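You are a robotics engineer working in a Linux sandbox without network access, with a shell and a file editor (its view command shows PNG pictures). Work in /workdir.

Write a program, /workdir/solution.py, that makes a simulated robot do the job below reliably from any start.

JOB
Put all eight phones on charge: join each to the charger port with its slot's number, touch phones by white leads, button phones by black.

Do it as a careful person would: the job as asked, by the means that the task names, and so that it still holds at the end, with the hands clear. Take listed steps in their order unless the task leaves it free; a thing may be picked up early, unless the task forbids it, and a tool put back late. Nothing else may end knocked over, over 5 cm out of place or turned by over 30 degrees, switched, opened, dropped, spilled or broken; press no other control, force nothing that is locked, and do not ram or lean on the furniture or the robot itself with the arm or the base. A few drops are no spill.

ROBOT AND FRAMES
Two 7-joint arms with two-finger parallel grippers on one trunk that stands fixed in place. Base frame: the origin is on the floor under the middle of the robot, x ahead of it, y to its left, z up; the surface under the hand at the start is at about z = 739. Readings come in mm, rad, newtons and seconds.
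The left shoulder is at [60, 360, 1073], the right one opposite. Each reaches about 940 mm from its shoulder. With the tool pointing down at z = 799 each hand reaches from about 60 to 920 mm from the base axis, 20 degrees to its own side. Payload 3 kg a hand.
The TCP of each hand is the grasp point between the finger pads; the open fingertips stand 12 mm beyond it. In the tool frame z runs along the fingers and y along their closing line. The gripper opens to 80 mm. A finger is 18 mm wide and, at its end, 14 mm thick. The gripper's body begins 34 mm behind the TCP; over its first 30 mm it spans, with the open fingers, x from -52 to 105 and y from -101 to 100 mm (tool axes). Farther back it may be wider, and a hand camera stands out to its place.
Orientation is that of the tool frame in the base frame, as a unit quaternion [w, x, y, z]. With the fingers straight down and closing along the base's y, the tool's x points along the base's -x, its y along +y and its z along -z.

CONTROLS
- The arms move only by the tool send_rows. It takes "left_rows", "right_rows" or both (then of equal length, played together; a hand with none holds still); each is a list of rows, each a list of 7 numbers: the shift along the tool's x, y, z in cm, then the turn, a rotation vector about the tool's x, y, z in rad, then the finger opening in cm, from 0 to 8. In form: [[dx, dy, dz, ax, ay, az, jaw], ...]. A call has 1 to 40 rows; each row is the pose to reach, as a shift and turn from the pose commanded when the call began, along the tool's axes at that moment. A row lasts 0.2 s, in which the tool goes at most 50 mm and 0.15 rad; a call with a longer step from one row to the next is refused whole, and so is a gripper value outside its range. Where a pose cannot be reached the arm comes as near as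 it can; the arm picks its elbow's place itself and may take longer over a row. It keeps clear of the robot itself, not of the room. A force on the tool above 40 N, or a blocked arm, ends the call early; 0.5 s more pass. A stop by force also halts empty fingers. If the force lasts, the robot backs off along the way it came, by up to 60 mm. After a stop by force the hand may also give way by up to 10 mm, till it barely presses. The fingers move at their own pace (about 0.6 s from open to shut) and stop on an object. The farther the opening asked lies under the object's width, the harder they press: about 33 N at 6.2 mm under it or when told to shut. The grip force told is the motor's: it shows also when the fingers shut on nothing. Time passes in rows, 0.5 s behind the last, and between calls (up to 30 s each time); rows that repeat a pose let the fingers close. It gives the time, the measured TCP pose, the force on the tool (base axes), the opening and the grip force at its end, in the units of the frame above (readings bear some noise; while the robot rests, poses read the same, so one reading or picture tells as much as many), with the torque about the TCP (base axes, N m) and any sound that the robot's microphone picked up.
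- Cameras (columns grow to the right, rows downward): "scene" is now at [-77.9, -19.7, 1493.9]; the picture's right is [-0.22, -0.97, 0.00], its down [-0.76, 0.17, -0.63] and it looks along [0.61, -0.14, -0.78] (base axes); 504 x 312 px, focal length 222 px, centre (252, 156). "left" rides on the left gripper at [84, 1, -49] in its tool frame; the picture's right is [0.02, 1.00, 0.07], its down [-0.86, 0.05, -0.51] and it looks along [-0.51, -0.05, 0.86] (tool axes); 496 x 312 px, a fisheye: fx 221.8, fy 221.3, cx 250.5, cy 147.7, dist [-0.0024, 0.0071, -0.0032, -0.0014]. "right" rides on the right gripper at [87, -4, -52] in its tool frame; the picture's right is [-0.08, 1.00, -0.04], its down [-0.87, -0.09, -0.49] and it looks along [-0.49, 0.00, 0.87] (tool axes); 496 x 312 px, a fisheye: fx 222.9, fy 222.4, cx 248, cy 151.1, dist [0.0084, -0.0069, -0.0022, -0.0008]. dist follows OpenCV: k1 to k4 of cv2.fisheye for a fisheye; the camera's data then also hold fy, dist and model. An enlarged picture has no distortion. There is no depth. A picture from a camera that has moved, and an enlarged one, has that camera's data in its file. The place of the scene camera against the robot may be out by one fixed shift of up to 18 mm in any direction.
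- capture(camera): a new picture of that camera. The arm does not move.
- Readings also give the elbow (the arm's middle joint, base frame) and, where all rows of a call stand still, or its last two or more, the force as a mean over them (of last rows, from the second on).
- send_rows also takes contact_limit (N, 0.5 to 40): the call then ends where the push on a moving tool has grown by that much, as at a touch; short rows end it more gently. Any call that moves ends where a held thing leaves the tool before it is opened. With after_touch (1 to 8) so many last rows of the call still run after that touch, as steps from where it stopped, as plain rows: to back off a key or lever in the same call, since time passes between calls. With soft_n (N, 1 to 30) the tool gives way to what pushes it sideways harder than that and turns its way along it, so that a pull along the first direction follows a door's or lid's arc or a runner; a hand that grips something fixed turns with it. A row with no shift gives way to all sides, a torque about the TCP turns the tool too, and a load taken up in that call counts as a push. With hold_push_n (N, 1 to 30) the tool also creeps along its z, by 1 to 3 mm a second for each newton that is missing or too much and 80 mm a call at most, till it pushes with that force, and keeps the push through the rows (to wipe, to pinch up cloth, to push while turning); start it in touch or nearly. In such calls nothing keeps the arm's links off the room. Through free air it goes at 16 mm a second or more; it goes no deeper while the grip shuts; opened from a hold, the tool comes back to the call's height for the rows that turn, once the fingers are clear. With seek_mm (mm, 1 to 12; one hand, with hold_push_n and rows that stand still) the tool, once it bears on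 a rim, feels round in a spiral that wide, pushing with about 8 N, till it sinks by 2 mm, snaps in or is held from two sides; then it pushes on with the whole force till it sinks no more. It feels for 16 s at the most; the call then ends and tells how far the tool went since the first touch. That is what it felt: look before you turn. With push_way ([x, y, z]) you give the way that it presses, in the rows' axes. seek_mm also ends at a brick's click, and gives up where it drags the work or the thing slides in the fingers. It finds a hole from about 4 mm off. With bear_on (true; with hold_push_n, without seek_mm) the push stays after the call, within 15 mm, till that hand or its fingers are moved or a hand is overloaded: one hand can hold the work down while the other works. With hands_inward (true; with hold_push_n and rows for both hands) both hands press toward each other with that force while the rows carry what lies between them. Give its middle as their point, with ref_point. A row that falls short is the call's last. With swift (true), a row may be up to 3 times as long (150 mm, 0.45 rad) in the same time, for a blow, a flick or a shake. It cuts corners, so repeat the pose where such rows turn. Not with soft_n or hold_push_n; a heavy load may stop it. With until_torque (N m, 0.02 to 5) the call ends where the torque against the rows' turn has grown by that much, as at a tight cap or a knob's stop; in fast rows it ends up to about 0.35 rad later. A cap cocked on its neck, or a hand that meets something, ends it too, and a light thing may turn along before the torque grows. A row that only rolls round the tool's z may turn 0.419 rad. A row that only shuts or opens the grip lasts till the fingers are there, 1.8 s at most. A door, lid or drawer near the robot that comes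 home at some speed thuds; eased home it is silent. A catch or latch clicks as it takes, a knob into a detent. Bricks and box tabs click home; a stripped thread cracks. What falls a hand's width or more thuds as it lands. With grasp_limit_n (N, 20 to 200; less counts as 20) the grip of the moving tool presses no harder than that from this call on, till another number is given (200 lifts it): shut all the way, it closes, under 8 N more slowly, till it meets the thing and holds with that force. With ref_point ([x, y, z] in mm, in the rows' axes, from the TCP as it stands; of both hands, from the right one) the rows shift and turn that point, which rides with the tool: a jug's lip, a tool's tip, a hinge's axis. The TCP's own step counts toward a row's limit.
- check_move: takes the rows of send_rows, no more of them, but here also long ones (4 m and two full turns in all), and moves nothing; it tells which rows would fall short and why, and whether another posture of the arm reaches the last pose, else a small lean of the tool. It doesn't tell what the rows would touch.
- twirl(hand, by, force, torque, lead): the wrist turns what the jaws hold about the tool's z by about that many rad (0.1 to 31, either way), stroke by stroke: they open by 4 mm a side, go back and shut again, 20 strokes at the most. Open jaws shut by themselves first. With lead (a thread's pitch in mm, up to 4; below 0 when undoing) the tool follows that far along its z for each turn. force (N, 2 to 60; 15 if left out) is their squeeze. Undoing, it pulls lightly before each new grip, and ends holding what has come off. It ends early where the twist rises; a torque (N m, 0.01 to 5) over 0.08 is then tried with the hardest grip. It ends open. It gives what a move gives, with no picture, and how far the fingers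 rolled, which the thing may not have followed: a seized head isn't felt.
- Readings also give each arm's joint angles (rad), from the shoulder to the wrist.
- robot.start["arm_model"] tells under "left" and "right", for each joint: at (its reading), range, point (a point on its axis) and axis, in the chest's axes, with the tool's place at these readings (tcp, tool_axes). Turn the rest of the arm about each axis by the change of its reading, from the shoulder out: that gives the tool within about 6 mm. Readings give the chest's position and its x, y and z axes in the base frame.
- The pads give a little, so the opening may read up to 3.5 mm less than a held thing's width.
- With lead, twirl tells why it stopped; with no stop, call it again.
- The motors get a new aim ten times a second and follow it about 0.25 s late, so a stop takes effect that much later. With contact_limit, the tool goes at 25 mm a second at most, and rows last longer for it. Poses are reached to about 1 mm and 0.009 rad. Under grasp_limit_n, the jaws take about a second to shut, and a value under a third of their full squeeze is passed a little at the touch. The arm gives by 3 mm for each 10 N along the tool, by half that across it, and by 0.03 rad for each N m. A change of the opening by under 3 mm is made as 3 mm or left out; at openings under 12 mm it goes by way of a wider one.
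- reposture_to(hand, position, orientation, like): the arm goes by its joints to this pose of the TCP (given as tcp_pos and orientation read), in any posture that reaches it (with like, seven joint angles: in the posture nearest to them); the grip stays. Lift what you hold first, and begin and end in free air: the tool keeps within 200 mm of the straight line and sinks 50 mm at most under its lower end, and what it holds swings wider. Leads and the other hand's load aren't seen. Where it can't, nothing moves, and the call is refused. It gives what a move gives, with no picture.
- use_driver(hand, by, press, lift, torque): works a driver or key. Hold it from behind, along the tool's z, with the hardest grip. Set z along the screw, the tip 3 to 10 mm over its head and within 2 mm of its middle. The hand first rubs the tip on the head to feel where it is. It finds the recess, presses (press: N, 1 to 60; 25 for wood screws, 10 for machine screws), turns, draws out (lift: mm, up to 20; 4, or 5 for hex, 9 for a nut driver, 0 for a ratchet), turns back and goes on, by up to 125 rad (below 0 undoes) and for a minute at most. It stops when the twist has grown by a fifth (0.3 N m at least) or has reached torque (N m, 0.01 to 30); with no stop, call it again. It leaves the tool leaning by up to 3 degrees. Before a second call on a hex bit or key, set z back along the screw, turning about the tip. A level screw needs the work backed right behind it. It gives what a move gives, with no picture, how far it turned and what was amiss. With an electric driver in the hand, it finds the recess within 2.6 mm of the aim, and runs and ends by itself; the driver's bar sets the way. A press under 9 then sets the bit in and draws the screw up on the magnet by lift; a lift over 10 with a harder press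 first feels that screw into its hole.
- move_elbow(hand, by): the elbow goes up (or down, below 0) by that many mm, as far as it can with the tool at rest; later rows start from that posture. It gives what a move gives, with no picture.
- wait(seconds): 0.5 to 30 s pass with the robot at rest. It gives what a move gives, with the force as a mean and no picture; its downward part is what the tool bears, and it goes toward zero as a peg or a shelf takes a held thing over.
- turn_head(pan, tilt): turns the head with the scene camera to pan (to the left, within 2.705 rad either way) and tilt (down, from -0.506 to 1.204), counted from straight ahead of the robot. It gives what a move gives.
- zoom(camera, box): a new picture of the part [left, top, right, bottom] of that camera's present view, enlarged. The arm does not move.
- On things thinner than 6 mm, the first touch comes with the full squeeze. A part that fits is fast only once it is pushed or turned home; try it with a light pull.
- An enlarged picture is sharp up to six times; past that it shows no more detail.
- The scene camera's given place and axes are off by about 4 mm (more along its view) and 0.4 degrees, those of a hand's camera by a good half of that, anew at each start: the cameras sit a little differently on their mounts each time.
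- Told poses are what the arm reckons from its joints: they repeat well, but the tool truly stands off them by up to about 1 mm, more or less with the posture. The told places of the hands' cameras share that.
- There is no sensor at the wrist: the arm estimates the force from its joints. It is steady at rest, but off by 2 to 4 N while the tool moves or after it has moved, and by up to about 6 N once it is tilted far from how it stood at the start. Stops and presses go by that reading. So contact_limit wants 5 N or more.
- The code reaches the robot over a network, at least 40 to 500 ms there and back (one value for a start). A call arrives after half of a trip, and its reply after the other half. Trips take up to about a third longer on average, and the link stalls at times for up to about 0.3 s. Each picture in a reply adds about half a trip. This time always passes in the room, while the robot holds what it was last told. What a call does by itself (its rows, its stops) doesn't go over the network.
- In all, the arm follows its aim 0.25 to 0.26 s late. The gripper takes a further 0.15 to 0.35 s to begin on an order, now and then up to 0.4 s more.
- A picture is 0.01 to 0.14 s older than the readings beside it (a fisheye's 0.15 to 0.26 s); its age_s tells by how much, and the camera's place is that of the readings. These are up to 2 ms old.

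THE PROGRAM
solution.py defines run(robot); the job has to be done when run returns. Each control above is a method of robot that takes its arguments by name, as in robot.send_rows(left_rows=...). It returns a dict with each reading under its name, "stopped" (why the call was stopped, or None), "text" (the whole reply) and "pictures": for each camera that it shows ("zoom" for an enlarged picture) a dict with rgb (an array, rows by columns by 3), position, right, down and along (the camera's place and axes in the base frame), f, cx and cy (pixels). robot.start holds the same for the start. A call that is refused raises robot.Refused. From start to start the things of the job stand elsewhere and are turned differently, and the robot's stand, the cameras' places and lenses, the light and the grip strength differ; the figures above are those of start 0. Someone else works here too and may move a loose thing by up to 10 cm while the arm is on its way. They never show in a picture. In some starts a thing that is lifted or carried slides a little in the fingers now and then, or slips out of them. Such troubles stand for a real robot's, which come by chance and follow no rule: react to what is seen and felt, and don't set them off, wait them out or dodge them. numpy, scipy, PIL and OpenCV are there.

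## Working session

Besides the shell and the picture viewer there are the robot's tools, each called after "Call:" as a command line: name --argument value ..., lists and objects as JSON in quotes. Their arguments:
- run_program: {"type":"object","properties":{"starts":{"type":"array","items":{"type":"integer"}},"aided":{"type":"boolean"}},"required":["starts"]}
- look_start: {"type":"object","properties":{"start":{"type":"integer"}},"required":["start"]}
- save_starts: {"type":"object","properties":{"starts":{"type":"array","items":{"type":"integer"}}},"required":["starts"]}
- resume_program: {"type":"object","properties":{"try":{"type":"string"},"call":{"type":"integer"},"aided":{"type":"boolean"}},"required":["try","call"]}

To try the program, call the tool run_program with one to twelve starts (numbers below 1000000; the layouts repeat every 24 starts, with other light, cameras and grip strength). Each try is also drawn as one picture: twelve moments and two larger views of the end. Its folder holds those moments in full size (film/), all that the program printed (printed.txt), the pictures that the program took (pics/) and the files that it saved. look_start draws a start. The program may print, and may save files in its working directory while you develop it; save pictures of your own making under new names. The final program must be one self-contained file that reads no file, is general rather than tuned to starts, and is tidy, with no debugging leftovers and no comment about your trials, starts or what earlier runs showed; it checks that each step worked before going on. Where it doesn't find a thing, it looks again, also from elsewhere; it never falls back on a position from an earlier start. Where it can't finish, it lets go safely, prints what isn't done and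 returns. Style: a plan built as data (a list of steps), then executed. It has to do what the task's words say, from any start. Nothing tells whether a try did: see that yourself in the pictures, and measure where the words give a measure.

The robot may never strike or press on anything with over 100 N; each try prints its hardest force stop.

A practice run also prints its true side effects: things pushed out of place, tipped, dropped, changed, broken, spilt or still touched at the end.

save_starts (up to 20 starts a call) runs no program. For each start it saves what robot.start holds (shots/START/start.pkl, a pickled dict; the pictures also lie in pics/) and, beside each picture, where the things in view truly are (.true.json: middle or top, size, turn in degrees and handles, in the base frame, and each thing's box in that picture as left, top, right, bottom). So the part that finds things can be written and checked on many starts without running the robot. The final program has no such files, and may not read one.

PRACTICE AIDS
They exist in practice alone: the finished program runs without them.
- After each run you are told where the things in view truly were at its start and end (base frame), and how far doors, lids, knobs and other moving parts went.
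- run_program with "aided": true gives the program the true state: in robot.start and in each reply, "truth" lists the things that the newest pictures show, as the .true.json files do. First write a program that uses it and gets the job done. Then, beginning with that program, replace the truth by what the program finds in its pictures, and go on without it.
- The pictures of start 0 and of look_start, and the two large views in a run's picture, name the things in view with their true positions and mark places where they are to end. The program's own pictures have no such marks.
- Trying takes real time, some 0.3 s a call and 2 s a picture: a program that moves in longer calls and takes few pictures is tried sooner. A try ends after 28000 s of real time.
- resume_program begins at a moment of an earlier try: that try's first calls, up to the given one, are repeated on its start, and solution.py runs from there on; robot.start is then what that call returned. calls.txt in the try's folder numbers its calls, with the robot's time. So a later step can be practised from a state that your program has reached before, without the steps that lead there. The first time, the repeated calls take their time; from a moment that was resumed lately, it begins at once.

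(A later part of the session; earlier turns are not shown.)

Call:
run_program --starts '[0,2,4,5,6,7,8,9,10,11,12,13]'

```text
start 0: the program ran to its end; ended at 2277 s after 1449 calls; force stops 1, the hardest at 40 N; side effects: none; picture: runs/023_start0/film.png
truly, at the start (base frame, mm): charging lead middle [549.0, 139.0, 741.0]; charger plug middle [525.0, 31.0, 744.0], turned 178.0 degrees; phone plug middle [567.0, 31.0, 743.0], turned 178.0 degrees; charging lead middle [744.0, 25.0, 741.0]; charging lead middle [480.0, -530.0, 742.0]; charger plug middle [473.0, -418.0, 744.0], turned -2.0 degrees; phone plug middle [511.0, -426.0, 743.0], turned -5.0 degrees; charging lead middle [573.0, -573.0, 741.0]; charger plug middle [541.0, -467.0, 744.0], turned 6.0 degrees; phone plug middle [583.0, -464.0, 743.0], turned 6.0 degrees; charging lead middle [382.0, 99.0, 742.0]; charger plug middle [357.0, -9.0, 744.0], turned 178.0 degrees; phone plug middle [399.0, -13.0, 744.0], turned 178.0 degrees; charging lead middle [344.0, 8.0, 741.0]; charger plug middle [359.0, -102.0, 744.0], turned -161.0 degrees; phone plug middle [399.0, -91.0, 744.0], turned -161.0 degrees
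truly, at the end (base frame, mm): charging lead middle [527.0, -311.0, 873.0]; charger plug middle [458.0, -202.0, 781.0], turned -96.0 degrees; phone plug middle [604.0, -366.0, 913.0], turned 84.0 degrees; charging lead middle [539.0, -243.0, 849.0]; charger plug middle [462.0, -173.0, 781.0], turned -97.0 degrees; phone plug middle [614.0, -279.0, 913.0], turned 83.0 degrees; charging lead middle [438.0, -257.0, 769.0]; charger plug middle [404.0, -355.0, 744.0], turned -3.0 degrees; phone plug middle [425.0, -361.0, 763.0], turned -7.0 degrees; charging lead middle [538.0, -166.0, 862.0]; charger plug middle [465.0, -143.0, 782.0], turned -97.0 degrees; phone plug middle [624.0, -192.0, 913.0], turned -97.0 degrees; charging lead middle [512.0, -317.0, 836.0]; charger plug middle [448.0, -292.0, 781.0], turned -96.0 degrees; phone plug middle [543.0, -271.0, 875.0], turned 83.0 degrees; charging lead middle [493.0, -337.0, 835.0]
Not done: connect 1

start 2: the program ran to its end; ended at 2711 s after 2012 calls; force stops 4, the hardest at 44 N; side effects: ch phone3 tipped; picture: runs/023_start2/film.png
truly, at the start (base frame, mm): charging lead middle [497.0, 367.0, 745.0]; charger plug middle [460.0, 262.0, 747.0], turned 171.0 degrees; phone plug middle [501.0, 257.0, 747.0], turned 171.0 degrees; charging lead middle [619.0, 374.0, 745.0]; charger plug middle [572.0, 273.0, 747.0], turned 166.0 degrees; phone plug middle [613.0, 265.0, 747.0], turned 166.0 degrees; charging lead middle [529.0, -320.0, 745.0]; charger plug middle [520.0, -210.0, 747.0], turned -6.0 degrees; phone plug middle [562.0, -216.0, 747.0], turned -6.0 degrees; charging lead middle [765.0, -154.0, 745.0]; charger plug middle [707.0, -66.0, 747.0], turned 33.0 degrees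; phone plug middle [743.0, -44.0, 747.0], turned 33.0 degrees; charging lead middle [311.0, 308.0, 745.0]; charger plug middle [299.0, 198.0, 747.0], turned -175.0 degrees; phone plug middle [341.0, 199.0, 748.0], turned -175.0 degrees; charging lead middle [376.0, 310.0, 745.0]
truly, at the end (base frame, mm): charging lead middle [425.0, -124.0, 809.0]; charger plug middle [460.0, 17.0, 787.0], turned -83.0 degrees; phone plug middle [477.0, -246.0, 764.0], turned 87.0 degrees; charging lead middle [542.0, -2.0, 870.0]; charger plug middle [456.0, 48.0, 785.0], turned -83.0 degrees; phone plug middle [630.0, -21.0, 917.0], turned 97.0 degrees; charging lead middle [531.0, 24.0, 873.0]; charger plug middle [453.0, 79.0, 785.0], turned -82.0 degrees; phone plug middle [619.0, 66.0, 917.0], turned 97.0 degrees; charging lead middle [765.0, -154.0, 745.0]; charger plug middle [707.0, -66.0, 747.0], turned 33.0 degrees; phone plug middle [743.0, -44.0, 747.0], turned 33.0 degrees; charging lead middle [503.0, -134.0, 832.0]; charger plug middle [474.0, -101.0, 784.0], turned -84.0 degrees; phone plug middle [569.0, -117.0, 880.0], turned 96.0 degrees; charging lead middle [505.0, -78.0, 837.0]
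Not done: connect 1

start 4: the program ran to its end; ended at 2042 s after 1541 calls; force stops 1, the hardest at 40 N; side effects: none; picture: runs/023_start4/film.png
truly, at the start (base frame, mm): charging lead middle [615.0, 222.0, 752.0]; charger plug middle [603.0, 113.0, 754.0], turned -175.0 degrees; phone plug middle [645.0, 117.0, 753.0], turned -175.0 degrees; charging lead middle [732.0, 190.0, 752.0]; charger plug middle [737.0, 79.0, 754.0], turned -166.0 degrees; phone plug middle [778.0, 90.0, 753.0], turned -166.0 degrees; charging lead middle [540.0, -476.0, 752.0]; charger plug middle [543.0, -365.0, 754.0], turned -13.0 degrees; phone plug middle [584.0, -376.0, 753.0], turned -13.0 degrees; charging lead middle [743.0, -417.0, 752.0]; charging lead middle [432.0, 185.0, 752.0]; charger plug middle [414.0, 75.0, 754.0], turned -178.0 degrees; phone plug middle [457.0, 74.0, 754.0], turned -178.0 degrees; charging lead middle [537.0, 157.0, 752.0]; charger plug middle [522.0, 47.0, 754.0], turned -177.0 degrees; phone plug middle [564.0, 47.0, 754.0], turned -177.0 degrees
truly, at the end (base frame, mm): charging lead middle [612.0, -254.0, 863.0]; charger plug middle [532.0, -147.0, 792.0], turned -94.0 degrees; phone plug middle [686.0, -303.0, 924.0], turned 87.0 degrees; charging lead middle [607.0, -184.0, 874.0]; charger plug middle [535.0, -116.0, 791.0], turned -94.0 degrees; phone plug middle [692.0, -215.0, 924.0], turned 86.0 degrees; charging lead middle [619.0, -108.0, 867.0]; charger plug middle [536.0, -87.0, 792.0], turned -94.0 degrees; phone plug middle [698.0, -128.0, 924.0], turned -95.0 degrees; charging lead middle [611.0, -78.0, 866.0]; charger plug middle [538.0, -56.0, 791.0], turned -94.0 degrees; phone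 plug middle [704.0, -40.0, 924.0], turned -94.0 degrees; charging lead middle [569.0, -291.0, 848.0]; charger plug middle [524.0, -265.0, 791.0], turned -93.0 degrees; phone plug middle [614.0, -298.0, 887.0], turned 86.0 degrees; charging lead middle [577.0, -224.0, 845.0]

start 5: the program ran to its end; ended at 2196 s after 1633 calls; force stops 0; side effects: none; picture: runs/023_start5/film.png
truly, at the start (base frame, mm): charging lead middle [508.0, 172.0, 742.0]; charger plug middle [473.0, 67.0, 744.0], turned 173.0 degrees; phone plug middle [515.0, 63.0, 744.0], turned 173.0 degrees; charging lead middle [719.0, 45.0, 742.0]; phone plug middle [697.0, -64.0, 744.0], turned 152.0 degrees; charging lead middle [440.0, -542.0, 742.0]; charger plug middle [437.0, -431.0, 744.0], turned -9.0 degrees; phone plug middle [478.0, -439.0, 744.0], turned -9.0 degrees; charging lead middle [621.0, -499.0, 742.0]; charger plug middle [592.0, -392.0, 744.0], turned 4.0 degrees; phone plug middle [634.0, -391.0, 744.0], turned 4.0 degrees; charging lead middle [358.0, 123.0, 742.0]; charger plug middle [327.0, 17.0, 744.0], turned 174.0 degrees; phone plug middle [368.0, 10.0, 745.0], turned 174.0 degrees; charging lead middle [413.0, 234.0, 742.0]; charger plug middle [425.0, 124.0, 744.0], turned -163.0 degrees
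truly, at the end (base frame, mm): charging lead middle [496.0, -253.0, 871.0]; charger plug middle [428.0, -140.0, 782.0], turned -95.0 degrees; phone plug middle [576.0, -302.0, 914.0], turned 83.0 degrees; charging lead middle [508.0, -56.0, 860.0]; charger plug middle [437.0, -50.0, 781.0], turned -95.0 degrees; phone plug middle [603.0, -39.0, 914.0], turned 84.0 degrees; charging lead middle [513.0, -183.0, 850.0]; charger plug middle [431.0, -110.0, 782.0], turned -95.0 degrees; phone plug middle [585.0, -215.0, 914.0], turned -97.0 degrees; charging lead middle [504.0, -115.0, 861.0]; charger plug middle [434.0, -80.0, 782.0], turned -94.0 degrees; phone plug middle [594.0, -128.0, 914.0], turned -95.0 degrees; charging lead middle [462.0, -287.0, 837.0]; charger plug middle [416.0, -259.0, 782.0], turned -96.0 degrees; phone plug middle [504.0, -295.0, 876.0], turned 84.0 degrees; charging lead middle [467.0, -257.0, 839.0]

start 6: the program ran to its end; ended at 2912 s after 1755 calls; force stops 2, the hardest at 52 N; side effects: none; picture: runs/023_start6/film.png
truly, at the start (base frame, mm): charging lead middle [554.0, 267.0, 751.0]; charger plug middle [516.0, 163.0, 753.0], turned 171.0 degrees; phone plug middle [558.0, 158.0, 752.0], turned 171.0 degrees; charging lead middle [698.0, 140.0, 751.0]; phone plug middle [729.0, 35.0, 752.0], turned -174.0 degrees; charging lead middle [525.0, -428.0, 751.0]; charger plug middle [495.0, -321.0, 753.0], turned 5.0 degrees; phone plug middle [537.0, -319.0, 752.0], turned 5.0 degrees; charging lead middle [718.0, -437.0, 751.0]; charger plug middle [696.0, -329.0, 753.0], turned 0.0 degrees; phone plug middle [738.0, -330.0, 752.0], turned 0.0 degrees; charging lead middle [405.0, 196.0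, 751.0]; charger plug middle [385.0, 91.0, 753.0], turned 172.0 degrees; phone plug middle [427.0, 82.0, 753.0], turned 172.0 degrees; charging lead middle [475.0, 289.0, 751.0]; charger plug middle [435.0, 186.0, 753.0], turned 170.0 degrees
truly, at the end (base frame, mm): charging lead middle [551.0, -168.0, 866.0]; charger plug middle [471.0, -63.0, 791.0], turned -93.0 degrees; phone plug middle [628.0, -216.0, 922.0], turned 88.0 degrees; charging lead middle [560.0, -99.0, 863.0]; charger plug middle [472.0, -32.0, 791.0], turned -93.0 degrees; phone plug middle [632.0, -128.0, 923.0], turned 86.0 degrees; charging lead middle [554.0, -47.0, 866.0]; charger plug middle [496.0, 73.0, 763.0], turned -17.0 degrees; phone plug middle [636.0, -39.0, 922.0], turned 89.0 degrees; charging lead middle [718.0, -440.0, 751.0]; charger plug middle [613.0, -365.0, 753.0], turned 48.0 degrees; phone plug middle [739.0, -326.0, 752.0], turned 7.0 degrees; charging lead middle [510.0, -222.0, 847.0]; charger plug middle [465.0, -182.0, 790.0], turned -92.0 degrees; phone plug middle [556.0, -212.0, 885.0], turned 88.0 degrees; charging lead middle [521.0, -170.0, 850.0]
Not done: connect 5
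Not done: connect 1

start 7: the program ran to its end; ended at 2476 s after 1693 calls; force stops 0; side effects: none; picture: runs/023_start7/film.png
truly, at the start (base frame, mm): charging lead middle [546.0, 241.0, 736.0]; charger plug middle [507.0, 137.0, 739.0], turned 170.0 degrees; phone plug middle [548.0, 131.0, 738.0], turned 170.0 degrees; charging lead middle [652.0, 233.0, 736.0]; charger plug middle [634.0, 124.0, 739.0], turned -178.0 degrees; phone plug middle [676.0, 126.0, 738.0], turned -178.0 degrees; charging lead middle [467.0, -419.0, 736.0]; charger plug middle [454.0, -309.0, 739.0], turned -4.0 degrees; phone plug middle [496.0, -314.0, 738.0], turned -4.0 degrees; charging lead middle [551.0, -505.0, 736.0]; charger plug middle [523.0, -398.0, 739.0], turned 4.0 degrees; phone plug middle [565.0, -396.0, 738.0], turned 4.0 degrees; charging lead middle [384.0, 295.0, 737.0]; charger plug middle [353.0, 198.0, 739.0], turned 168.0 degrees; phone plug middle [394.0, 187.0, 739.0], turned 168.0 degrees; charging lead middle [393.0, 108.0, 737.0]
truly, at the end (base frame, mm): charging lead middle [521.0, -209.0, 853.0]; charger plug middle [446.0, -98.0, 776.0], turned -95.0 degrees; phone plug middle [594.0, -261.0, 908.0], turned 84.0 degrees; charging lead middle [549.0, -125.0, 861.0]; charger plug middle [448.0, -68.0, 776.0], turned -96.0 degrees; phone plug middle [604.0, -171.0, 910.0], turned 84.0 degrees; charging lead middle [530.0, -5.0, 864.0]; charger plug middle [455.0, -8.0, 778.0], turned -96.0 degrees; phone plug middle [620.0, 2.0, 909.0], turned -95.0 degrees; charging lead middle [517.0, -102.0, 860.0]; charger plug middle [452.0, -38.0, 776.0], turned -94.0 degrees; phone plug middle [612.0, -86.0, 909.0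], turned 84.0 degrees; charging lead middle [456.0, -237.0, 844.0]; charger plug middle [433.0, -217.0, 776.0], turned -95.0 degrees; phone plug middle [522.0, -253.0, 871.0], turned 84.0 degrees; charging lead middle [493.0, -208.0, 830.0]
Not done: connect 6

start 8: the program ran to its end; ended at 1663 s after 1299 calls; force stops 2, the hardest at 43 N; side effects: none; picture: runs/023_start8/film.png
truly, at the start (base frame, mm): charging lead middle [523.0, 267.0, 747.0]; charger plug middle [487.0, 162.0, 750.0], turned 172.0 degrees; phone plug middle [529.0, 158.0, 749.0], turned 172.0 degrees; charging lead middle [704.0, 299.0, 747.0]; charger plug middle [642.0, 212.0, 750.0], turned 147.0 degrees; phone plug middle [678.0, 190.0, 749.0], turned 147.0 degrees; charging lead middle [546.0, -364.0, 747.0]; charger plug middle [498.0, -265.0, 750.0], turned 15.0 degrees; phone plug middle [539.0, -255.0, 749.0], turned 15.0 degrees; charging lead middle [747.0, -250.0, 750.0]; charger plug middle [694.0, -165.0, 750.0], turned 39.0 degrees; phone plug middle [727.0, -140.0, 749.0], turned 39.0 degrees; charging lead middle [284.0, 187.0, 746.0]; charger plug middle [320.0, 82.0, 750.0], turned -150.0 degrees; phone plug middle [357.0, 101.0, 750.0], turned -150.0 degrees; charging lead middle [358.0, 274.0, 748.0]
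truly, at the end (base frame, mm): charging lead middle [558.0, -45.0, 860.0]; charger plug middle [463.0, 3.0, 787.0], turned -90.0 degrees; phone plug middle [627.0, -84.0, 919.0], turned 90.0 degrees; charging lead middle [546.0, -126.0, 861.0]; charger plug middle [463.0, -27.0, 787.0], turned -91.0 degrees; phone plug middle [627.0, -172.0, 919.0], turned 91.0 degrees; charging lead middle [536.0, -3.0, 873.0]; charger plug middle [463.0, 33.0, 789.0], turned -89.0 degrees; phone plug middle [626.0, 4.0, 920.0], turned -90.0 degrees; charging lead middle [747.0, -250.0, 750.0]; charger plug middle [694.0, -165.0, 750.0], turned 39.0 degrees; phone plug middle [727.0, -140.0, 749.0], turned 39.0 degrees; charging lead middle [437.0, -198.0, 767.0]; charger plug middle [464.0, -146.0, 787.0], turned -90.0 degrees; phone plug middle [395.0, -79.0, 750.0], turned 11.0 degrees; charging lead middle [520.0, -130.0, 841.0]
Not done: connect 8
Not done: connect 6
Not done: connect 5
Not done: connect 1

start 9: the program ran to its end; ended at 2711 s after 1652 calls; force stops 1, the hardest at 45 N; side effects: none; picture: runs/023_start9/film.png
truly, at the start (base frame, mm): charging lead middle [513.0, 236.0, 747.0]; charger plug middle [500.0, 126.0, 749.0], turned -176.0 degrees; phone plug middle [542.0, 130.0, 748.0], turned -176.0 degrees; charging lead middle [661.0, 292.0, 747.0]; charger plug middle [632.0, 185.0, 749.0], turned 176.0 degrees; phone plug middle [674.0, 183.0, 748.0], turned 176.0 degrees; charging lead middle [537.0, -406.0, 747.0]; charger plug middle [535.0, -295.0, 749.0], turned -10.0 degrees; phone plug middle [576.0, -304.0, 748.0], turned -10.0 degrees; charging lead middle [780.0, -397.0, 747.0]; charger plug middle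 [722.0, -307.0, 749.0], turned 29.0 degrees; phone plug middle [759.0, -287.0, 748.0], turned 29.0 degrees; charging lead middle [331.0, 132.0, 747.0]; charger plug middle [322.0, 21.0, 749.0], turned -174.0 degrees; phone plug middle [364.0, 23.0, 749.0], turned -174.0 degrees; charging lead middle [382.0, 196.0, 747.0]
truly, at the end (base frame, mm): charging lead middle [579.0, -79.0, 860.0]; charger plug middle [477.0, -35.0, 787.0], turned -85.0 degrees; phone plug middle [649.0, -107.0, 918.0], turned 95.0 degrees; charging lead middle [575.0, -158.0, 863.0]; charger plug middle [480.0, -65.0, 786.0], turned -84.0 degrees; phone plug middle [657.0, -195.0, 919.0], turned 94.0 degrees; charging lead middle [556.0, -30.0, 871.0]; charger plug middle [474.0, -5.0, 786.0], turned -83.0 degrees; phone plug middle [641.0, -20.0, 918.0], turned -83.0 degrees; charging lead middle [546.0, 16.0, 878.0]; charger plug middle [472.0, 26.0, 786.0], turned -83.0 degrees; phone plug middle [632.0, 68.0, 919.0], turned -84.0 degrees; charging lead middle [499.0, -209.0, 852.0]; charger plug middle [492.0, -185.0, 787.0], turned -85.0 degrees; phone plug middle [585.0, -201.0, 882.0], turned 92.0 degrees; charging lead middle [544.0, -162.0, 838.0]

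start 10: the program ran to its end; ended at 2490 s after 1520 calls; force stops 1, the hardest at 40 N; side effects: none; picture: runs/023_start10/film.png
truly, at the start (base frame, mm): charging lead middle [529.0, 305.0, 740.0]; charger plug middle [502.0, 197.0, 742.0], turned 177.0 degrees; phone plug middle [544.0, 196.0, 741.0], turned 177.0 degrees; charging lead middle [756.0, 160.0, 740.0]; phone plug middle [751.0, 48.0, 741.0], turned 152.0 degrees; charging lead middle [558.0, -411.0, 740.0]; charger plug middle [549.0, -299.0, 742.0], turned 3.0 degrees; phone plug middle [569.0, -308.0, 741.0], turned 1.0 degrees; charging lead middle [630.0, -384.0, 740.0]; charger plug middle [614.0, -274.0, 742.0], turned -2.0 degrees; phone plug middle [656.0, -277.0, 741.0], turned -2.0 degrees; charging lead middle [376.0, 297.0, 741.0]; charger plug middle [335.0, 192.0, 742.0], turned 172.0 degrees; phone plug middle [376.0, 186.0, 742.0], turned 169.0 degrees; charging lead middle [385.0, 200.0, 740.0]; charger plug middle [378.0, 84.0, 742.0], turned -171.0 degrees
truly, at the end (base frame, mm): charging lead middle [569.0, -137.0, 853.0]; charger plug middle [480.0, -39.0, 779.0], turned -88.0 degrees; phone plug middle [647.0, -181.0, 912.0], turned 92.0 degrees; charging lead middle [750.0, 163.0, 740.0]; phone plug middle [751.0, 48.0, 741.0], turned 152.0 degrees; charging lead middle [553.0, 10.0, 859.0]; charger plug middle [479.0, 21.0, 780.0], turned 92.0 degrees; phone plug middle [643.0, -5.0, 912.0], turned -89.0 degrees; charging lead middle [558.0, -95.0, 876.0]; charger plug middle [480.0, -9.0, 780.0], turned -89.0 degrees; phone plug middle [645.0, -93.0, 912.0], turned -89.0 degrees; charging lead middle [523.0, -220.0, 877.0];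 charger plug middle [519.0, -256.0, 749.0], turned -148.0 degrees; phone plug middle [576.0, -183.0, 876.0], turned -89.0 degrees; charging lead middle [535.0, -140.0, 830.0]; charger plug middle [482.0, -129.0, 780.0], turned -89.0 degrees
Not done: connect 1

start 11: the program ran to its end; ended at 2358 s after 1608 calls; force stops 1, the hardest at 40 N; side effects: none; picture: runs/023_start11/film.png
truly, at the start (base frame, mm): charging lead middle [545.0, 282.0, 741.0]; charger plug middle [532.0, 172.0, 743.0], turned -176.0 degrees; phone plug middle [574.0, 177.0, 743.0], turned -176.0 degrees; charging lead middle [772.0, 296.0, 741.0]; charger plug middle [731.0, 200.0, 743.0], turned 155.0 degrees; phone plug middle [770.0, 184.0, 743.0], turned 155.0 degrees; charging lead middle [635.0, -436.0, 741.0]; charger plug middle [590.0, -335.0, 743.0], turned 13.0 degrees; phone plug middle [632.0, -326.0, 743.0], turned 13.0 degrees; charging lead middle [740.0, -403.0, 741.0]; charger plug middle [749.0, -293.0, 743.0], turned -15.0 degrees; phone plug middle [789.0, -305.0, 743.0], turned -15.0 degrees; charging lead middle [401.0, 183.0, 741.0]; charger plug middle [366.0, 76.0, 743.0], turned 173.0 degrees; phone plug middle [408.0, 71.0, 743.0], turned 173.0 degrees; charging lead middle [463.0, 229.0, 741.0]
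truly, at the end (base frame, mm): charging lead middle [617.0, -152.0, 881.0]; charger plug middle [531.0, -55.0, 781.0], turned -83.0 degrees; phone plug middle [709.0, -183.0, 913.0], turned 96.0 degrees; charging lead middle [606.0, -88.0, 866.0]; charger plug middle [528.0, -25.0, 781.0], turned -83.0 degrees; phone plug middle [700.0, -96.0, 913.0], turned -84.0 degrees; charging lead middle [604.0, -20.0, 868.0]; charger plug middle [525.0, 5.0, 781.0], turned -82.0 degrees; phone plug middle [690.0, -8.0, 913.0], turned -84.0 degrees; charging lead middle [592.0, 26.0, 867.0]; charger plug middle [521.0, 35.0, 780.0], turned -83.0 degrees; phone plug middle [682.0, 79.0, 913.0], turned -85.0 degrees; charging lead middle [593.0, -193.0, 830.0]; charger plug middle [544.0, -173.0, 780.0], turned -86.0 degrees; phone plug middle [637.0, -191.0, 875.0], turned 96.0 degrees; charging lead middle [595.0, -181.0, 852.0]

start 12: the program crashed; ended at 1562 s after 1164 calls; force stops 0; side effects: ch lead1 is still touched; picture: runs/023_start12/film.png
truly, at the start (base frame, mm): charging lead middle [577.0, 214.0, 736.0]; charger plug middle [547.0, 107.0, 739.0], turned 175.0 degrees; phone plug middle [589.0, 105.0, 738.0], turned 175.0 degrees; charging lead middle [742.0, 192.0, 736.0]; charger plug middle [705.0, 88.0, 739.0], turned 171.0 degrees; phone plug middle [746.0, 82.0, 738.0], turned 171.0 degrees; charging lead middle [500.0, -434.0, 736.0]; charger plug middle [507.0, -324.0, 739.0], turned -15.0 degrees; phone plug middle [548.0, -336.0, 738.0], turned -15.0 degrees; charging lead middle [687.0, -367.0, 736.0]; phone plug middle [738.0, -271.0, 738.0], turned -17.0 degrees; charging lead middle [438.0, 195.0, 737.0];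 charger plug middle [387.0, 97.0, 739.0], turned 163.0 degrees; phone plug middle [426.0, 82.0, 739.0], turned 163.0 degrees; charging lead middle [509.0, 245.0, 737.0]; charger plug middle [460.0, 146.0, 739.0], turned 165.0 degrees
truly, at the end (base frame, mm): charging lead middle [569.0, -224.0, 851.0]; charger plug middle [497.0, -115.0, 776.0], turned -95.0 degrees; phone plug middle [644.0, -278.0, 909.0], turned 83.0 degrees; charging lead middle [553.0, -45.0, 811.0]; charger plug middle [501.0, -84.0, 776.0], turned -95.0 degrees; phone plug middle [595.0, -44.0, 802.0], turned -125.0 degrees; charging lead middle [500.0, -434.0, 736.0]; charger plug middle [507.0, -324.0, 739.0], turned -15.0 degrees; phone plug middle [548.0, -336.0, 738.0], turned -15.0 degrees; charging lead middle [687.0, -367.0, 736.0]; phone plug middle [738.0, -271.0, 738.0], turned -17.0 degrees; charging lead middle [527.0, -248.0, 824.0]; charger plug middle [484.0, -234.0, 776.0], turned -95.0 degrees; phone plug middle [573.0, -270.0, 870.0], turned 84.0 degrees; charging lead middle [544.0, -142.0, 822.0]; charger plug middle [488.0, -204.0, 776.0], turned -96.0 degrees
Not done: connect 3
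Not done: connect 2
Not done: connect 1
Not done: withdraw
Traceback (most recent call last):
  File "solution.py", line 1868, in run
    return job.withdraw()
           ~~~~~~~~~~~~^^
  File "solution.py", line 1844, in withdraw
    arm.park()
    ~~~~~~~~^^
  File "solution.py", line 756, in park
    raise Setback(f"the {self.name} arm finds no way back")
<run_path>.Setback: the left arm finds no way back

start 13: the program crashed; ended at 1316 s after 924 calls; force stops 0; side effects: ch lead2 a on the floor; ch lead2 b on the floor; picture: runs/023_start13/film.png
truly, at the start (base frame, mm): charging lead middle [605.0, 113.0, 740.0]; charger plug middle [606.0, 1.0, 740.0], turned -168.0 degrees; phone plug middle [646.0, 11.0, 740.0], turned -166.0 degrees; charging lead middle [751.0, 119.0, 738.0]; charger plug middle [767.0, 9.0, 740.0], turned -161.0 degrees; phone plug middle [807.0, 24.0, 740.0], turned -161.0 degrees; charging lead middle [564.0, -484.0, 739.0]; charger plug middle [574.0, -373.0, 740.0], turned -22.0 degrees; phone plug middle [613.0, -390.0, 740.0], turned -22.0 degrees; charging lead middle [717.0, -542.0, 738.0]; charger plug middle [729.0, -432.0, 740.0], turned -17.0 degrees; phone plug middle [769.0, -446.0, 740.0], turned -17.0 degrees; charging lead middle [500.0, 31.0, 738.0]; charger plug middle [431.0, -56.0, 740.0], turned 152.0 degrees; phone plug middle [467.0, -77.0, 741.0], turned 152.0 degrees; charging lead middle [560.0, 145.0, 739.0]
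truly, at the end (base frame, mm): charging lead middle [605.0, -313.0, 801.0]; charger plug middle [551.0, -168.0, 778.0], turned 86.0 degrees; phone plug middle [729.0, -445.0, 754.0], turned 145.0 degrees; charging lead middle [751.0, 119.0, 738.0]; charger plug middle [767.0, 9.0, 740.0], turned -161.0 degrees; phone plug middle [807.0, 24.0, 740.0], turned -161.0 degrees; charging lead middle [297.0, -24.0, 2.0]; charger plug middle [228.0, -166.0, 0.0], turned -15.0 degrees; charging lead middle [717.0, -542.0, 738.0]; charger plug middle [729.0, -432.0, 740.0], turned -17.0 degrees; phone plug middle [769.0, -446.0, 740.0], turned -17.0 degrees; charging lead middle [587.0, -314.0, 839.0]; charger plug middle [544.0, -287.0, 778.0], turned -93.0 degrees; phone plug middle [634.0, -321.0, 872.0], turned 86.0 degrees; charging lead middle [598.0, -300.0, 846.0]; charger plug middle [546.0, -259.0, 778.0], turned -94.0 degrees
Not done: connect 4
Not done: connect 3
Not done: connect 2
Not done: connect 1
Not done: withdraw
Traceback (most recent call last):
  File "solution.py", line 1868, in run
    return job.withdraw()
           ~~~~~~~~~~~~^^
  File "solution.py", line 1844, in withdraw
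    arm.park()
    ~~~~~~~~^^
  File "solution.py", line 756, in park
    raise Setback(f"the {self.name} arm finds no way back")
<run_path>.Setback: the left arm finds no way back
```

```bash
cd /workdir && cp -r parts parts_023 && wc -l parts/*.py && python dev/sum.py 023 | head -200
```

```text
  132 parts/10_head.py
   48 parts/15_dev.py
   68 parts/20_model.py
   92 parts/30_kin.py
  125 parts/40_view.py
  323 parts/50_arm.py
   94 parts/60_station.py
  172 parts/65_chart.py
  502 parts/70_handle.py
  312 parts/80_job.py
 1868 total
0 (2269s): #8@34 C P #7@201 C P #6@361 m C P #5@577 REFUSED@603+ m C P #4@790 REFUSED@826 C P #3@944 m C P #2@1127 m C ROLLED@1286 REFUSED@1295 r PRESS@1335 #1@1347 !1363:ROOM !1380:ROOM !1398:ROOM !1447:NONE
2 (2709s): #8@39 REFUSED@54+ SHORT@60+ CANNOT@69+ !255:hands can't meet !287:STOP C P #7@462 C UNPLUG@553 !557:fingers met somethin P #6@627 mm ROLLED@754 C2 P #5@904 m r C2 P #4@1134 C s REFUSED@1271+ r PRESS@1361 #3@1374 HEARD@1375+ C2 UNPLUG@1464 C REFUSED@1524+ SHORT@1525+ P #2@1683 m C REFUSED@1832+ P #1@1892 !1911:ROOM !1936:ROOM !1962:ROOM s HEARD@2002+ STOPPED@2006 !2006:STOP
4 (2032s): #8@34 C P #7@192 C P #6@346 m C P #5@550 m C STOPPED@705 P #4@752 C r P #3@911 m C r P #2@1104 m r C ROLLED@1265 P #1@1311 mm ROLLED@1409 REFUSED@1420 C P
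5 (2180s): #8@39 C P #7@222 C P #6@376 m C P #5@581 m C P #4@784 C P #3@937 m STOPPED@951 !951:MET m C ROLLED@1110 P #2@1153 m !1171:HOLD mm C P #1@1402 s !1426:MET s C P
6 (2906s): #8@39 C P #7@200 C P #6@358 m r C P #5@566 m C r PRESS@773 !792:NOGO HEARD@794 UNPLUG@820+ !824:fingers met somethin !857:fingers met somethin !893:fingers met somethin #4@893 r C P #3@1049 mm C P2 #2@1266 m r !1494:NOGO ROLLED@1532+ r C STOPPED@1595 !1595:right arm met someth HEARD@1596 UNPLUG@1625 !1630:HOLD P #1@1698 !1707:ROOM !1715:ROOM !1723:ROOM m !1748:HOLD
7 (2462s): #8@39 C P #7@191 r C UNPLUG@278 !282:fingers met somethin P #6@353 m r C r PRESS@562 !581:NOGO UNPLUG@606+ !610:fingers met somethin !642:fingers met somethin !676:fingers met somethin #5@676 m C P #4@881 C P #3@1038 m C UNPLUG@1170 !1174:fingers met somethin P #2@1239 m C P #1@1441 m C !1610:HOLD ROLLED@1642 r P REFUSED@1688
8 (1656s): #8@39 C s !149:MET s STOPPED@173 !173:MET s !197:MET s !220:MET #7@224 C UNPLUG@314 !318:fingers met somethin P #6@389 !407:ROOM !423:ROOM !441:ROOM s !465:MET #5@469 s !500:HOLD s !532:MET s !565:HOLD s !596:MET #4@600 C P #3@756 m C UNPLUG@891 !895:fingers met somethin REFUSED@906 P #2@962 m C ROLLED@1121 REFUSED@1129 P #1@1166 !1184:ROOM !1218:ROOM !1253:ROOM !1296:ROOM
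9 (2694s): #8@39 r C P #7@208 r C UNPLUG@300 HEARD@304 C P #6@419 C P #5@574 m C !714:left arm finds no wa P #4@787 C REFUSED@873 P #3@948 m C UNPLUG@1076 HEARD@1080 C REFUSED@1135+ P #2@1204 m C P #1@1411 mm C ROLLED@1598 REFUSED@1607 P
10 (2483s): #8@39 C P #7@192 HEARD@193 r C P #6@347 m C P #5@550 m r C P #4@748 C P #3@902 !911:ROOM m C ROLLED@1064 REFUSED@1072 P4 #2@1140 !1150:ROOM m STOPPED@1180 HEARD@1180 !1180:STOP m REFUSED@1231+ C ROLLED@1338 P2 #1@1394 m STOPPED@1408+ !1408:MET m !1442:MET m !1478:HOLD m !1513:MET
11 (2342s): #8@39 C P #7@201 C UNPLUG@292 !296:fingers met somethin P #6@366 m C P #5@579 m C P2 #4@806 C P2 #3@972 m C UNPLUG@1080 HEARD@1084 C P #2@1195 m C ROLLED@1355 REFUSED@1363 P #1@1401 m C P
12 (1562s): #8@34 C P #7@192 C s P #6@384 m C P #5@587 m !619:HOLD m HEARD@667 C2 P #4@835 C P #3@993 m C ROLLED@1140 REFUSED@1149 !1158:left arm finds no wa HEARD@1163 !1164:left arm finds no wa !1164:left arm finds no wa !1164:left arm finds no wa #2@1164 !1164:left arm finds no wa !1164:left arm finds no wa !1164:left arm finds no wa !1164:left arm finds no wa #1@1164 !1164:left arm finds no wa !1164:left arm finds no wa !1164:left arm finds no wa !1164:left arm finds no wa
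13 (1316s): #8@34 C P #7@192 r C P #6@347 m C P #5@551 m HEARD@636 C P #4@755 m C ROLLED@902 !918:left arm finds no wa HEARD@924 !924:left arm finds no wa !924:left arm finds no wa !924:left arm finds no wa #3@924 !924:left arm finds no wa !924:left arm finds no wa !924:left arm finds no wa !924:left arm finds no wa #2@924 !924:left arm finds no wa !924:left arm finds no wa !924:left arm finds no wa !924:left arm finds no wa #1@924 !924:left arm finds no wa !924:left arm finds no wa !924:left arm finds no wa !924:left arm finds no wa
```

```bash
cd /workdir && cat parts/80_job.py
```

```text
# ---------------------------------------------------------------- the ways of a lead

HANGING = 435.0   # a lead held this high hangs clear of the bench
LANE_END = 400.0


def spots(xs, ys):
    return list(grid(xs, ys, [0]).reshape(-1, 3))


def lifted_clear(hold):
    """Where the hand goes to lift a lead off the bench, away from the rack."""
    x, y, _ = hold.centre
    return vec(np.clip(x, -70, 180), y if x < -40 else np.sign(y) * max(abs(y), 270), HANGING - min(hold.behind, 160))


def to_port(port, far_end):
    """The right hand's way to stand the hanging lead's end on a spot and lay the lead toward the port."""
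    ending = way_in(port, CHARGER_PLUG)
    hang = far_end + vec(-30, -55, HANGING), attitude(-2.3, 0)
    middle = vec(-70, (hang[0][1] + 2 * ending[0][0][1]) / 3, 200), attitude(-2.5, 0)
    return Way([], [hang, hang, raised(hang, -95), middle], ending)


def to_socket(socket, start):
    ending = way_in(socket, PHONE_PLUGS["white" if socket[0] > 128 else "black"])
    middle = vec(-20, (start[1] + socket[1]) / 2, ending[0][0][2])
    return Way([], [(middle, attitude(np.pi, -0.2))], ending)


def laying_out(hold, side, spot):
    """Ways to lift a lead clear and lay it from one side of the bench toward a spot, the held end last."""
    high = lifted_clear(hold)
    hang = vec(np.clip(spot[0], -90, 0), side * (min(side * spot[1] + 280, LANE_END) - 70), high[2])
    corner = vec(-70, high[1], high[2]) if side * hang[1] < 200 else (high + hang) / 2
    behind_rack = [raised(hold.pose(), 220)] * int(hold.centre[0] > 150 and abs(hold.centre[1]) < 270)
    least = wrapped(-side * np.pi / 2 - hold.yaw)
    for turned in (least, least - np.copysign(2 * np.pi, least))[:1 + (abs(least) > 2)]:
        aloft = [(place, hold.tool(share * turned, 0)) for place, share in zip((high, corner, hang), (0, 0.5, 1))]
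        end = hold.pose(spot + side * min(hold.behind, 60) * EY, turned)
        yield Way(hold.opening, [*behind_rack, *aloft, aloft[-1], raised(aloft[-1], -75)], [raised(end, 60), end])


def shifting(hold, spot, yaw):
    """The way to lay a plugged lead's free end on a spot."""
    end = hold.pose(spot - hold.behind * heading(yaw), wrapped(yaw - hold.yaw))
    return Way(hold.opening, [], [raised(end, 70), end])


def dragging(hold):
    """Ways to draw a lead over the bench, from the wall into the open."""
    for y in np.sign(hold.centre[1]) * vec(400, 370):
        path = [hold.pose(vec(x, y, 0)) for x in (min(hold.centre[0], 235), 90)]
        yield Way(hold.opening, [], [*hold.opening, *path])


# ---------------------------------------------------------------- the job

class Job:
    def __init__(self, robot):
        self.robot = robot
        self.arms = self.left, self.right = Arm(robot, "left"), Arm(robot, "right")
        self.left.other, self.right.other = self.right, self.left
        self.random = np.random.default_rng(0)
        self.sockets = SOCKETS
        self.in_port = {}      # port number: the spot to which its lead's end was laid
        self.in_phone = set()
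        self.lane = None       # the latest chart of the left side
        self.tried = []        # the spots and holds used for the present lead
        self.other_ends = []   # where the other leads' phone plugs lay when the present lead was taken

    def clear_view(self):
        for arm in self.arms:
            if not arm.swing(PARKED):
                raise Setback(f"the {arm.name} arm can't be parked")

    def find_station(self):
        find_station(self.robot, self.arms)

    def calibrate(self):
        self.sockets = calibrate(self.arms)

    @property
    def obstacles(self):
        """What is in the way of a hand at the bench, with the plugs that stand in the charger."""
        return FIXTURES + [box(PORTS[n] - (12, 10, 0), PORTS[n] + (12, 10, 60)) for n in self.in_port]

    def meeting_place(self, least, most, height):
        """A place in front of the charger, as near to the robot's middle as y may be."""
        origin, axes = self.left.frame
        middle = (vec(origin[0] - 120, -30, 0) - origin) @ axes
        return vec(-120, np.clip(middle[1], least, most), height)

    def wear(self, spot, reach=60):
        """How often places near this one have been tried in vain."""
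        return sum(max(0, 1 - np.linalg.norm((spot - earlier)[:2]) / reach) for earlier in self.tried)

    def charts(self, colour, stands):
        """Charts from one stand after another, each given with its side of the bench."""
        return filter(None, (survey(self.arms, side, stand, colour) for side, stand in stands))

    def reach_for(self, arms, holds, ways):
        """Bring an arm above the first hold from which it can go one of its ways."""
        for hold in holds:
            able = [arm for arm in sorted(arms, key=lambda arm: -arm.side * hold.centre[1])
                    if len(arm.postures(hold.opening))]
            for arm, way, *plans in best_plans((arm, way) for way in islice(ways(hold), 4) for arm in able):
                arm.other.park()
                chain = arm.set_out(way, *plans)
                if chain:
                    self.tried.append(hold.centre)
                    note("reach", arm.name, hold.plug.colour, hold.plug.kind.width, hold.centre, np.degrees(hold.yaw), "hold", hold.behind, hold.skew, hold.lift, "to", way.ending[-1][0])  # dev
                    return arm, hold, way, chain
        return None, None, None, None

    def move_lead(self, chart, plugs, ways):
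        """Take a lead where that is easiest and lay it another way; returns where."""
        rated = [(drawback + 150 * self.wear(hold.centre, 30) + self.random.uniform(0, 15), hold)
                 for plug in plugs for drawback, hold in any_holds(chart, plug, self.obstacles)]
        holds = [hold for _, hold in sorted(rated, key=lambda pair: pair[0])]

        def at_wall(hold):
            return hold.behind > BODY and hold.centre[0] > 190

        arm, hold, way, chain = self.reach_for(self.arms, holds[:40],
                                               lambda hold: dragging(hold) if at_wall(hold) else ways(hold))
        if not arm:
            self.tried += [plug.place for plug in plugs]
            raise Setback("no hand has room to take the lead")
        note("move_lead", arm.name, hold.plug.colour, hold.plug.kind.width)  # dev
        rise = take_hold(arm, hold)
        if at_wall(hold):
            arm.follow([raised(pose, rise + 1.5) for pose in way.ending[2:]], pace=12)
        else:
            carry(arm, [hold.opening[0], *chain, raised(way.ending[-1], 16)])
            arm.follow([raised(way.ending[-1], rise + 2)], pace=3, contact_limit=8)
        release(arm)
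        self.tried.append(way.ending[-1][0])
        return way.ending[-1][0]

    def pass_and_plug_in(self, chart, plug, place, mouth, way_on):
        """Take a plug as it lies, pass it to the right hand and seat it; False if it can't be taken so."""
        def start(hold):
            return lifted_clear(hold) if plug.kind is CHARGER_PLUG else hold.opening[0][0]

        def ways(hold):
            held = held_pose(plug, hold.pose(), plug.on_edge * np.pi / 2)
            return (way for way, _ in offers(hold, held, start(hold), place))

        arm, hold, _, _ = self.reach_for([self.left], front_holds(chart, plug, self.obstacles), ways)
        if arm:
            meeting = hold_out(self.left, hold, start(hold), place)
            plug_in(self.right, plug.kind, take_over(self.right, plug.kind, meeting, way_on), mouth)
        return bool(arm)

    def end_spots(self, number, chart, cord):
        """Spots for the free end of the lead in a port, the best first."""
        port = PORTS[number]

        def cost(spot):
            confusion = sum(np.linalg.norm(spot - other) < 55 for other in self.other_ends)
            crowding = chart.littered(spot, np.pi / 2, (-90, 20), (0.5, 45), cord)
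            return (abs(np.linalg.norm(spot - port) - 310) / 150 + abs(spot[0] + 85) / 100
                    + confusion + crowding / 400 + self.wear(spot))

        return sorted(spots([-120, -90, -60], port[1] + np.arange(160, 291, 26)), key=cost)

    def loose_plugs(self, colour):
        """A chart with plugs of loose leads, charger plugs if any show. The left side is cleared first."""
        def hopeful(plugs):
            return sorted((plug for plug in plugs if self.wear(plug.place, 20) < 2), key=lambda plug: plug.place[0])

        stands = [OVER_SIDE if colour == "white" and not self.tried else OVER_LANE, OVER_BACK, OVER_SIDE]
        for chart in self.charts(colour, [(side, stand) for stand in stands for side in (1, -1)]):
            self.lane = chart if chart.side > 0 else self.lane
            if hopeful(chart.ends) and not hopeful(chart.chargers):
                others = self.charts(colour, [(chart.side, OVER_BACK)])
                chart = next((other for other in others if hopeful(other.chargers)), chart)
            if hopeful(chart.chargers + chart.ends):
                return chart, hopeful(chart.chargers) or hopeful(chart.ends)
        raise Setback(f"no loose {colour} lead is to be seen")

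    def lay_ready(self, chart, plugs):
        """Move a lead to where the left hand can take its plug."""
        side, cord = 1 if plugs[0].place[1] > -60 else -1, chart.cord(plugs[0])

        def cost(spot):
            hands = [(spot + vec(0, -15, 12), attitude(np.pi / 2 + spring, 0)) for spring in (-0.6, 0, 0.6)]
            cramped = sum(hand_gap(hand, self.obstacles) < 20 for hand in hands)
            return (cramped / 2 + abs(spot[1] - 190) / 400 + abs(spot[0] + 80) / 100 + self.wear(spot)
                    + (self.lane or chart).littered(spot, np.pi / 2, (-35, 36), (0.5, 40), cord) / 300)

        best = sorted(spots([-115, -85], [30, 90, 150, 210]) + spots([-50, 0][:1 + side], [215]), key=cost)[:3]
        self.move_lead(chart, plugs, lambda hold: (way for spot in best for way in laying_out(hold, side, spot)))

    def leave_port(self, number):
        """Withdraw the right hand the way it came, so that a cord that it takes along falls on the bench."""
        self.left.park()
        self.right.glide(jaw=60)
        hang = to_port(PORTS[number], self.in_port[number]).through[0]
        self.right.travel(self.right.postures([hang]))

    def plug_charger(self, number):
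        port, place = PORTS[number], self.meeting_place(20, 200, HANGING)
        for _ in range(5):
            chart, plugs = self.loose_plugs(COLOURS[number])
            for plug in plugs:
                if plug.kind is not CHARGER_PLUG or chart.side < 0 or self.wear(plug.place, 10) > 1:
                    continue
                own_end = chart.partner(plug)
                self.other_ends = [end.place for end in chart.ends if end is not own_end]
                far_end = self.end_spots(number, chart, chart.cord(plug))[0]
                note("far end", far_end)  # dev
                if self.pass_and_plug_in(chart, plug, place, port, to_port(port, far_end)):
                    self.in_port[number], self.tried = far_end, []
                    return self.leave_port(number)
            self.lay_ready(chart, plugs)
        raise Setback(f"no {COLOURS[number]} lead could be laid ready")

    def free_end(self, number):
        """A chart with the phone plug of the lead in that port, if it shows."""
        port, expected = PORTS[number], self.in_port[number]
        for chart in self.charts(COLOURS[number], [(1, OVER_LANE), (1, OVER_SIDE), (-1, OVER_LANE)]):
            taken = [chart.partner(plug) for plug in chart.chargers]
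            taken += [end for end in chart.ends for place in self.other_ends if np.linalg.norm(end.place - place) < 8]
            merits = {end: end.likeness + 0.1 * unit(end.place - port) @ heading(end.yaw)
                      - np.linalg.norm(end.place - expected) / 4000
                      for end in chart.ends if end not in taken and np.linalg.norm(end.place - port) < CORD + 30}
            if merits and len(chart.ends) > len(chart.chargers) - (chart.side > 0):
                return chart, max(merits, key=merits.get)
        return None, None

    def lay_anew(self, number):
        """Unplug a lead, to stand its free end on the bench as it is plugged in again."""
        port, far_end = PORTS[number], self.in_port[number]
        self.left.park()
        self.right.heard = ""
        try:
            chain = pull_out(self.right, port, to_port(port, far_end))
        finally:
            if "pop" in self.right.heard:
                del self.in_port[number]
        plug_in(self.right, CHARGER_PLUG, chain, port)
        self.in_port[number] = far_end
        self.leave_port(number)

    def plug_phone(self, number):
        port, socket = PORTS[number], self.sockets[number]
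        place = self.meeting_place(port[1] - 100, port[1] + 170, 230)
        for _ in range(4):
            chart, plug = self.free_end(number)
            if not plug or self.wear(plug.place, 20) > 2.5:
                self.lay_anew(number)
                continue
            note("free end", plug.place, np.degrees(plug.yaw), "off", plug.place - self.in_port[number])  # dev
            if self.wear(plug.place, 10) <= 1 and self.pass_and_plug_in(chart, plug, place, socket, to_socket(socket, place)):
                self.in_phone.add(number)
                return
            best = self.end_spots(number, chart, chart.cord(plug)[:40])[:3]
            self.in_port[number] = (1, 1, 0) * self.move_lead(
                chart, [plug], lambda hold: (shifting(hold, spot, bearing(spot - port)) for spot in best))
        raise Setback("the lead's free end could not be taken")

    def connect(self, number):
        try:
            if number not in self.in_port:
                self.plug_charger(number)
                snapshot(self, self.index)  # dev
            self.plug_phone(number)
            self.tried = []
        except Setback as setback:
            note("SETBACK", setback)  # dev
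            self.free_hands(number)
            raise

    def free_hands(self, number):
        """Lay down what a hand still holds, with the lead stretched out."""
        for arm in self.arms:
            if arm.jaw == 0 and arm.opening > 1 and arm.position[2] > 40:
                spot = vec(-85, 190, 0)
                put_down(arm, [self.in_port[number]] if number in self.in_port
                         else [spot + vec(0, 160 * arm.side, HANGING), spot])
            elif arm.jaw == 0 or arm.position[2] < 100:
                release(arm)

    def withdraw(self):
        for arm in self.arms:
            arm.park()
        self.robot.zoom(camera="scene", box=[190, 90, 314, 190])  # dev


PLAN = [("clear_view",), ("find_station",), ("calibrate",),
        *(("connect", number) for number in range(8, 0, -1)),
        ("withdraw",)]
TRIES = 4


def run(robot):
    robot, job, first = dev_start(robot)  # dev
    for job.index, (name, *arguments) in list(enumerate(PLAN))[first:]:
        for attempt in range(TRIES):
            note("STEP", name, *arguments)  # dev
            snapshot(job, job.index)  # dev
            try:
                getattr(job, name)(*arguments)
                break
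            except Setback as setback:
                note("setback", setback)  # dev
        else:
            print("Not done:", name, *arguments)
            if name != "connect":
                return job.withdraw()
```

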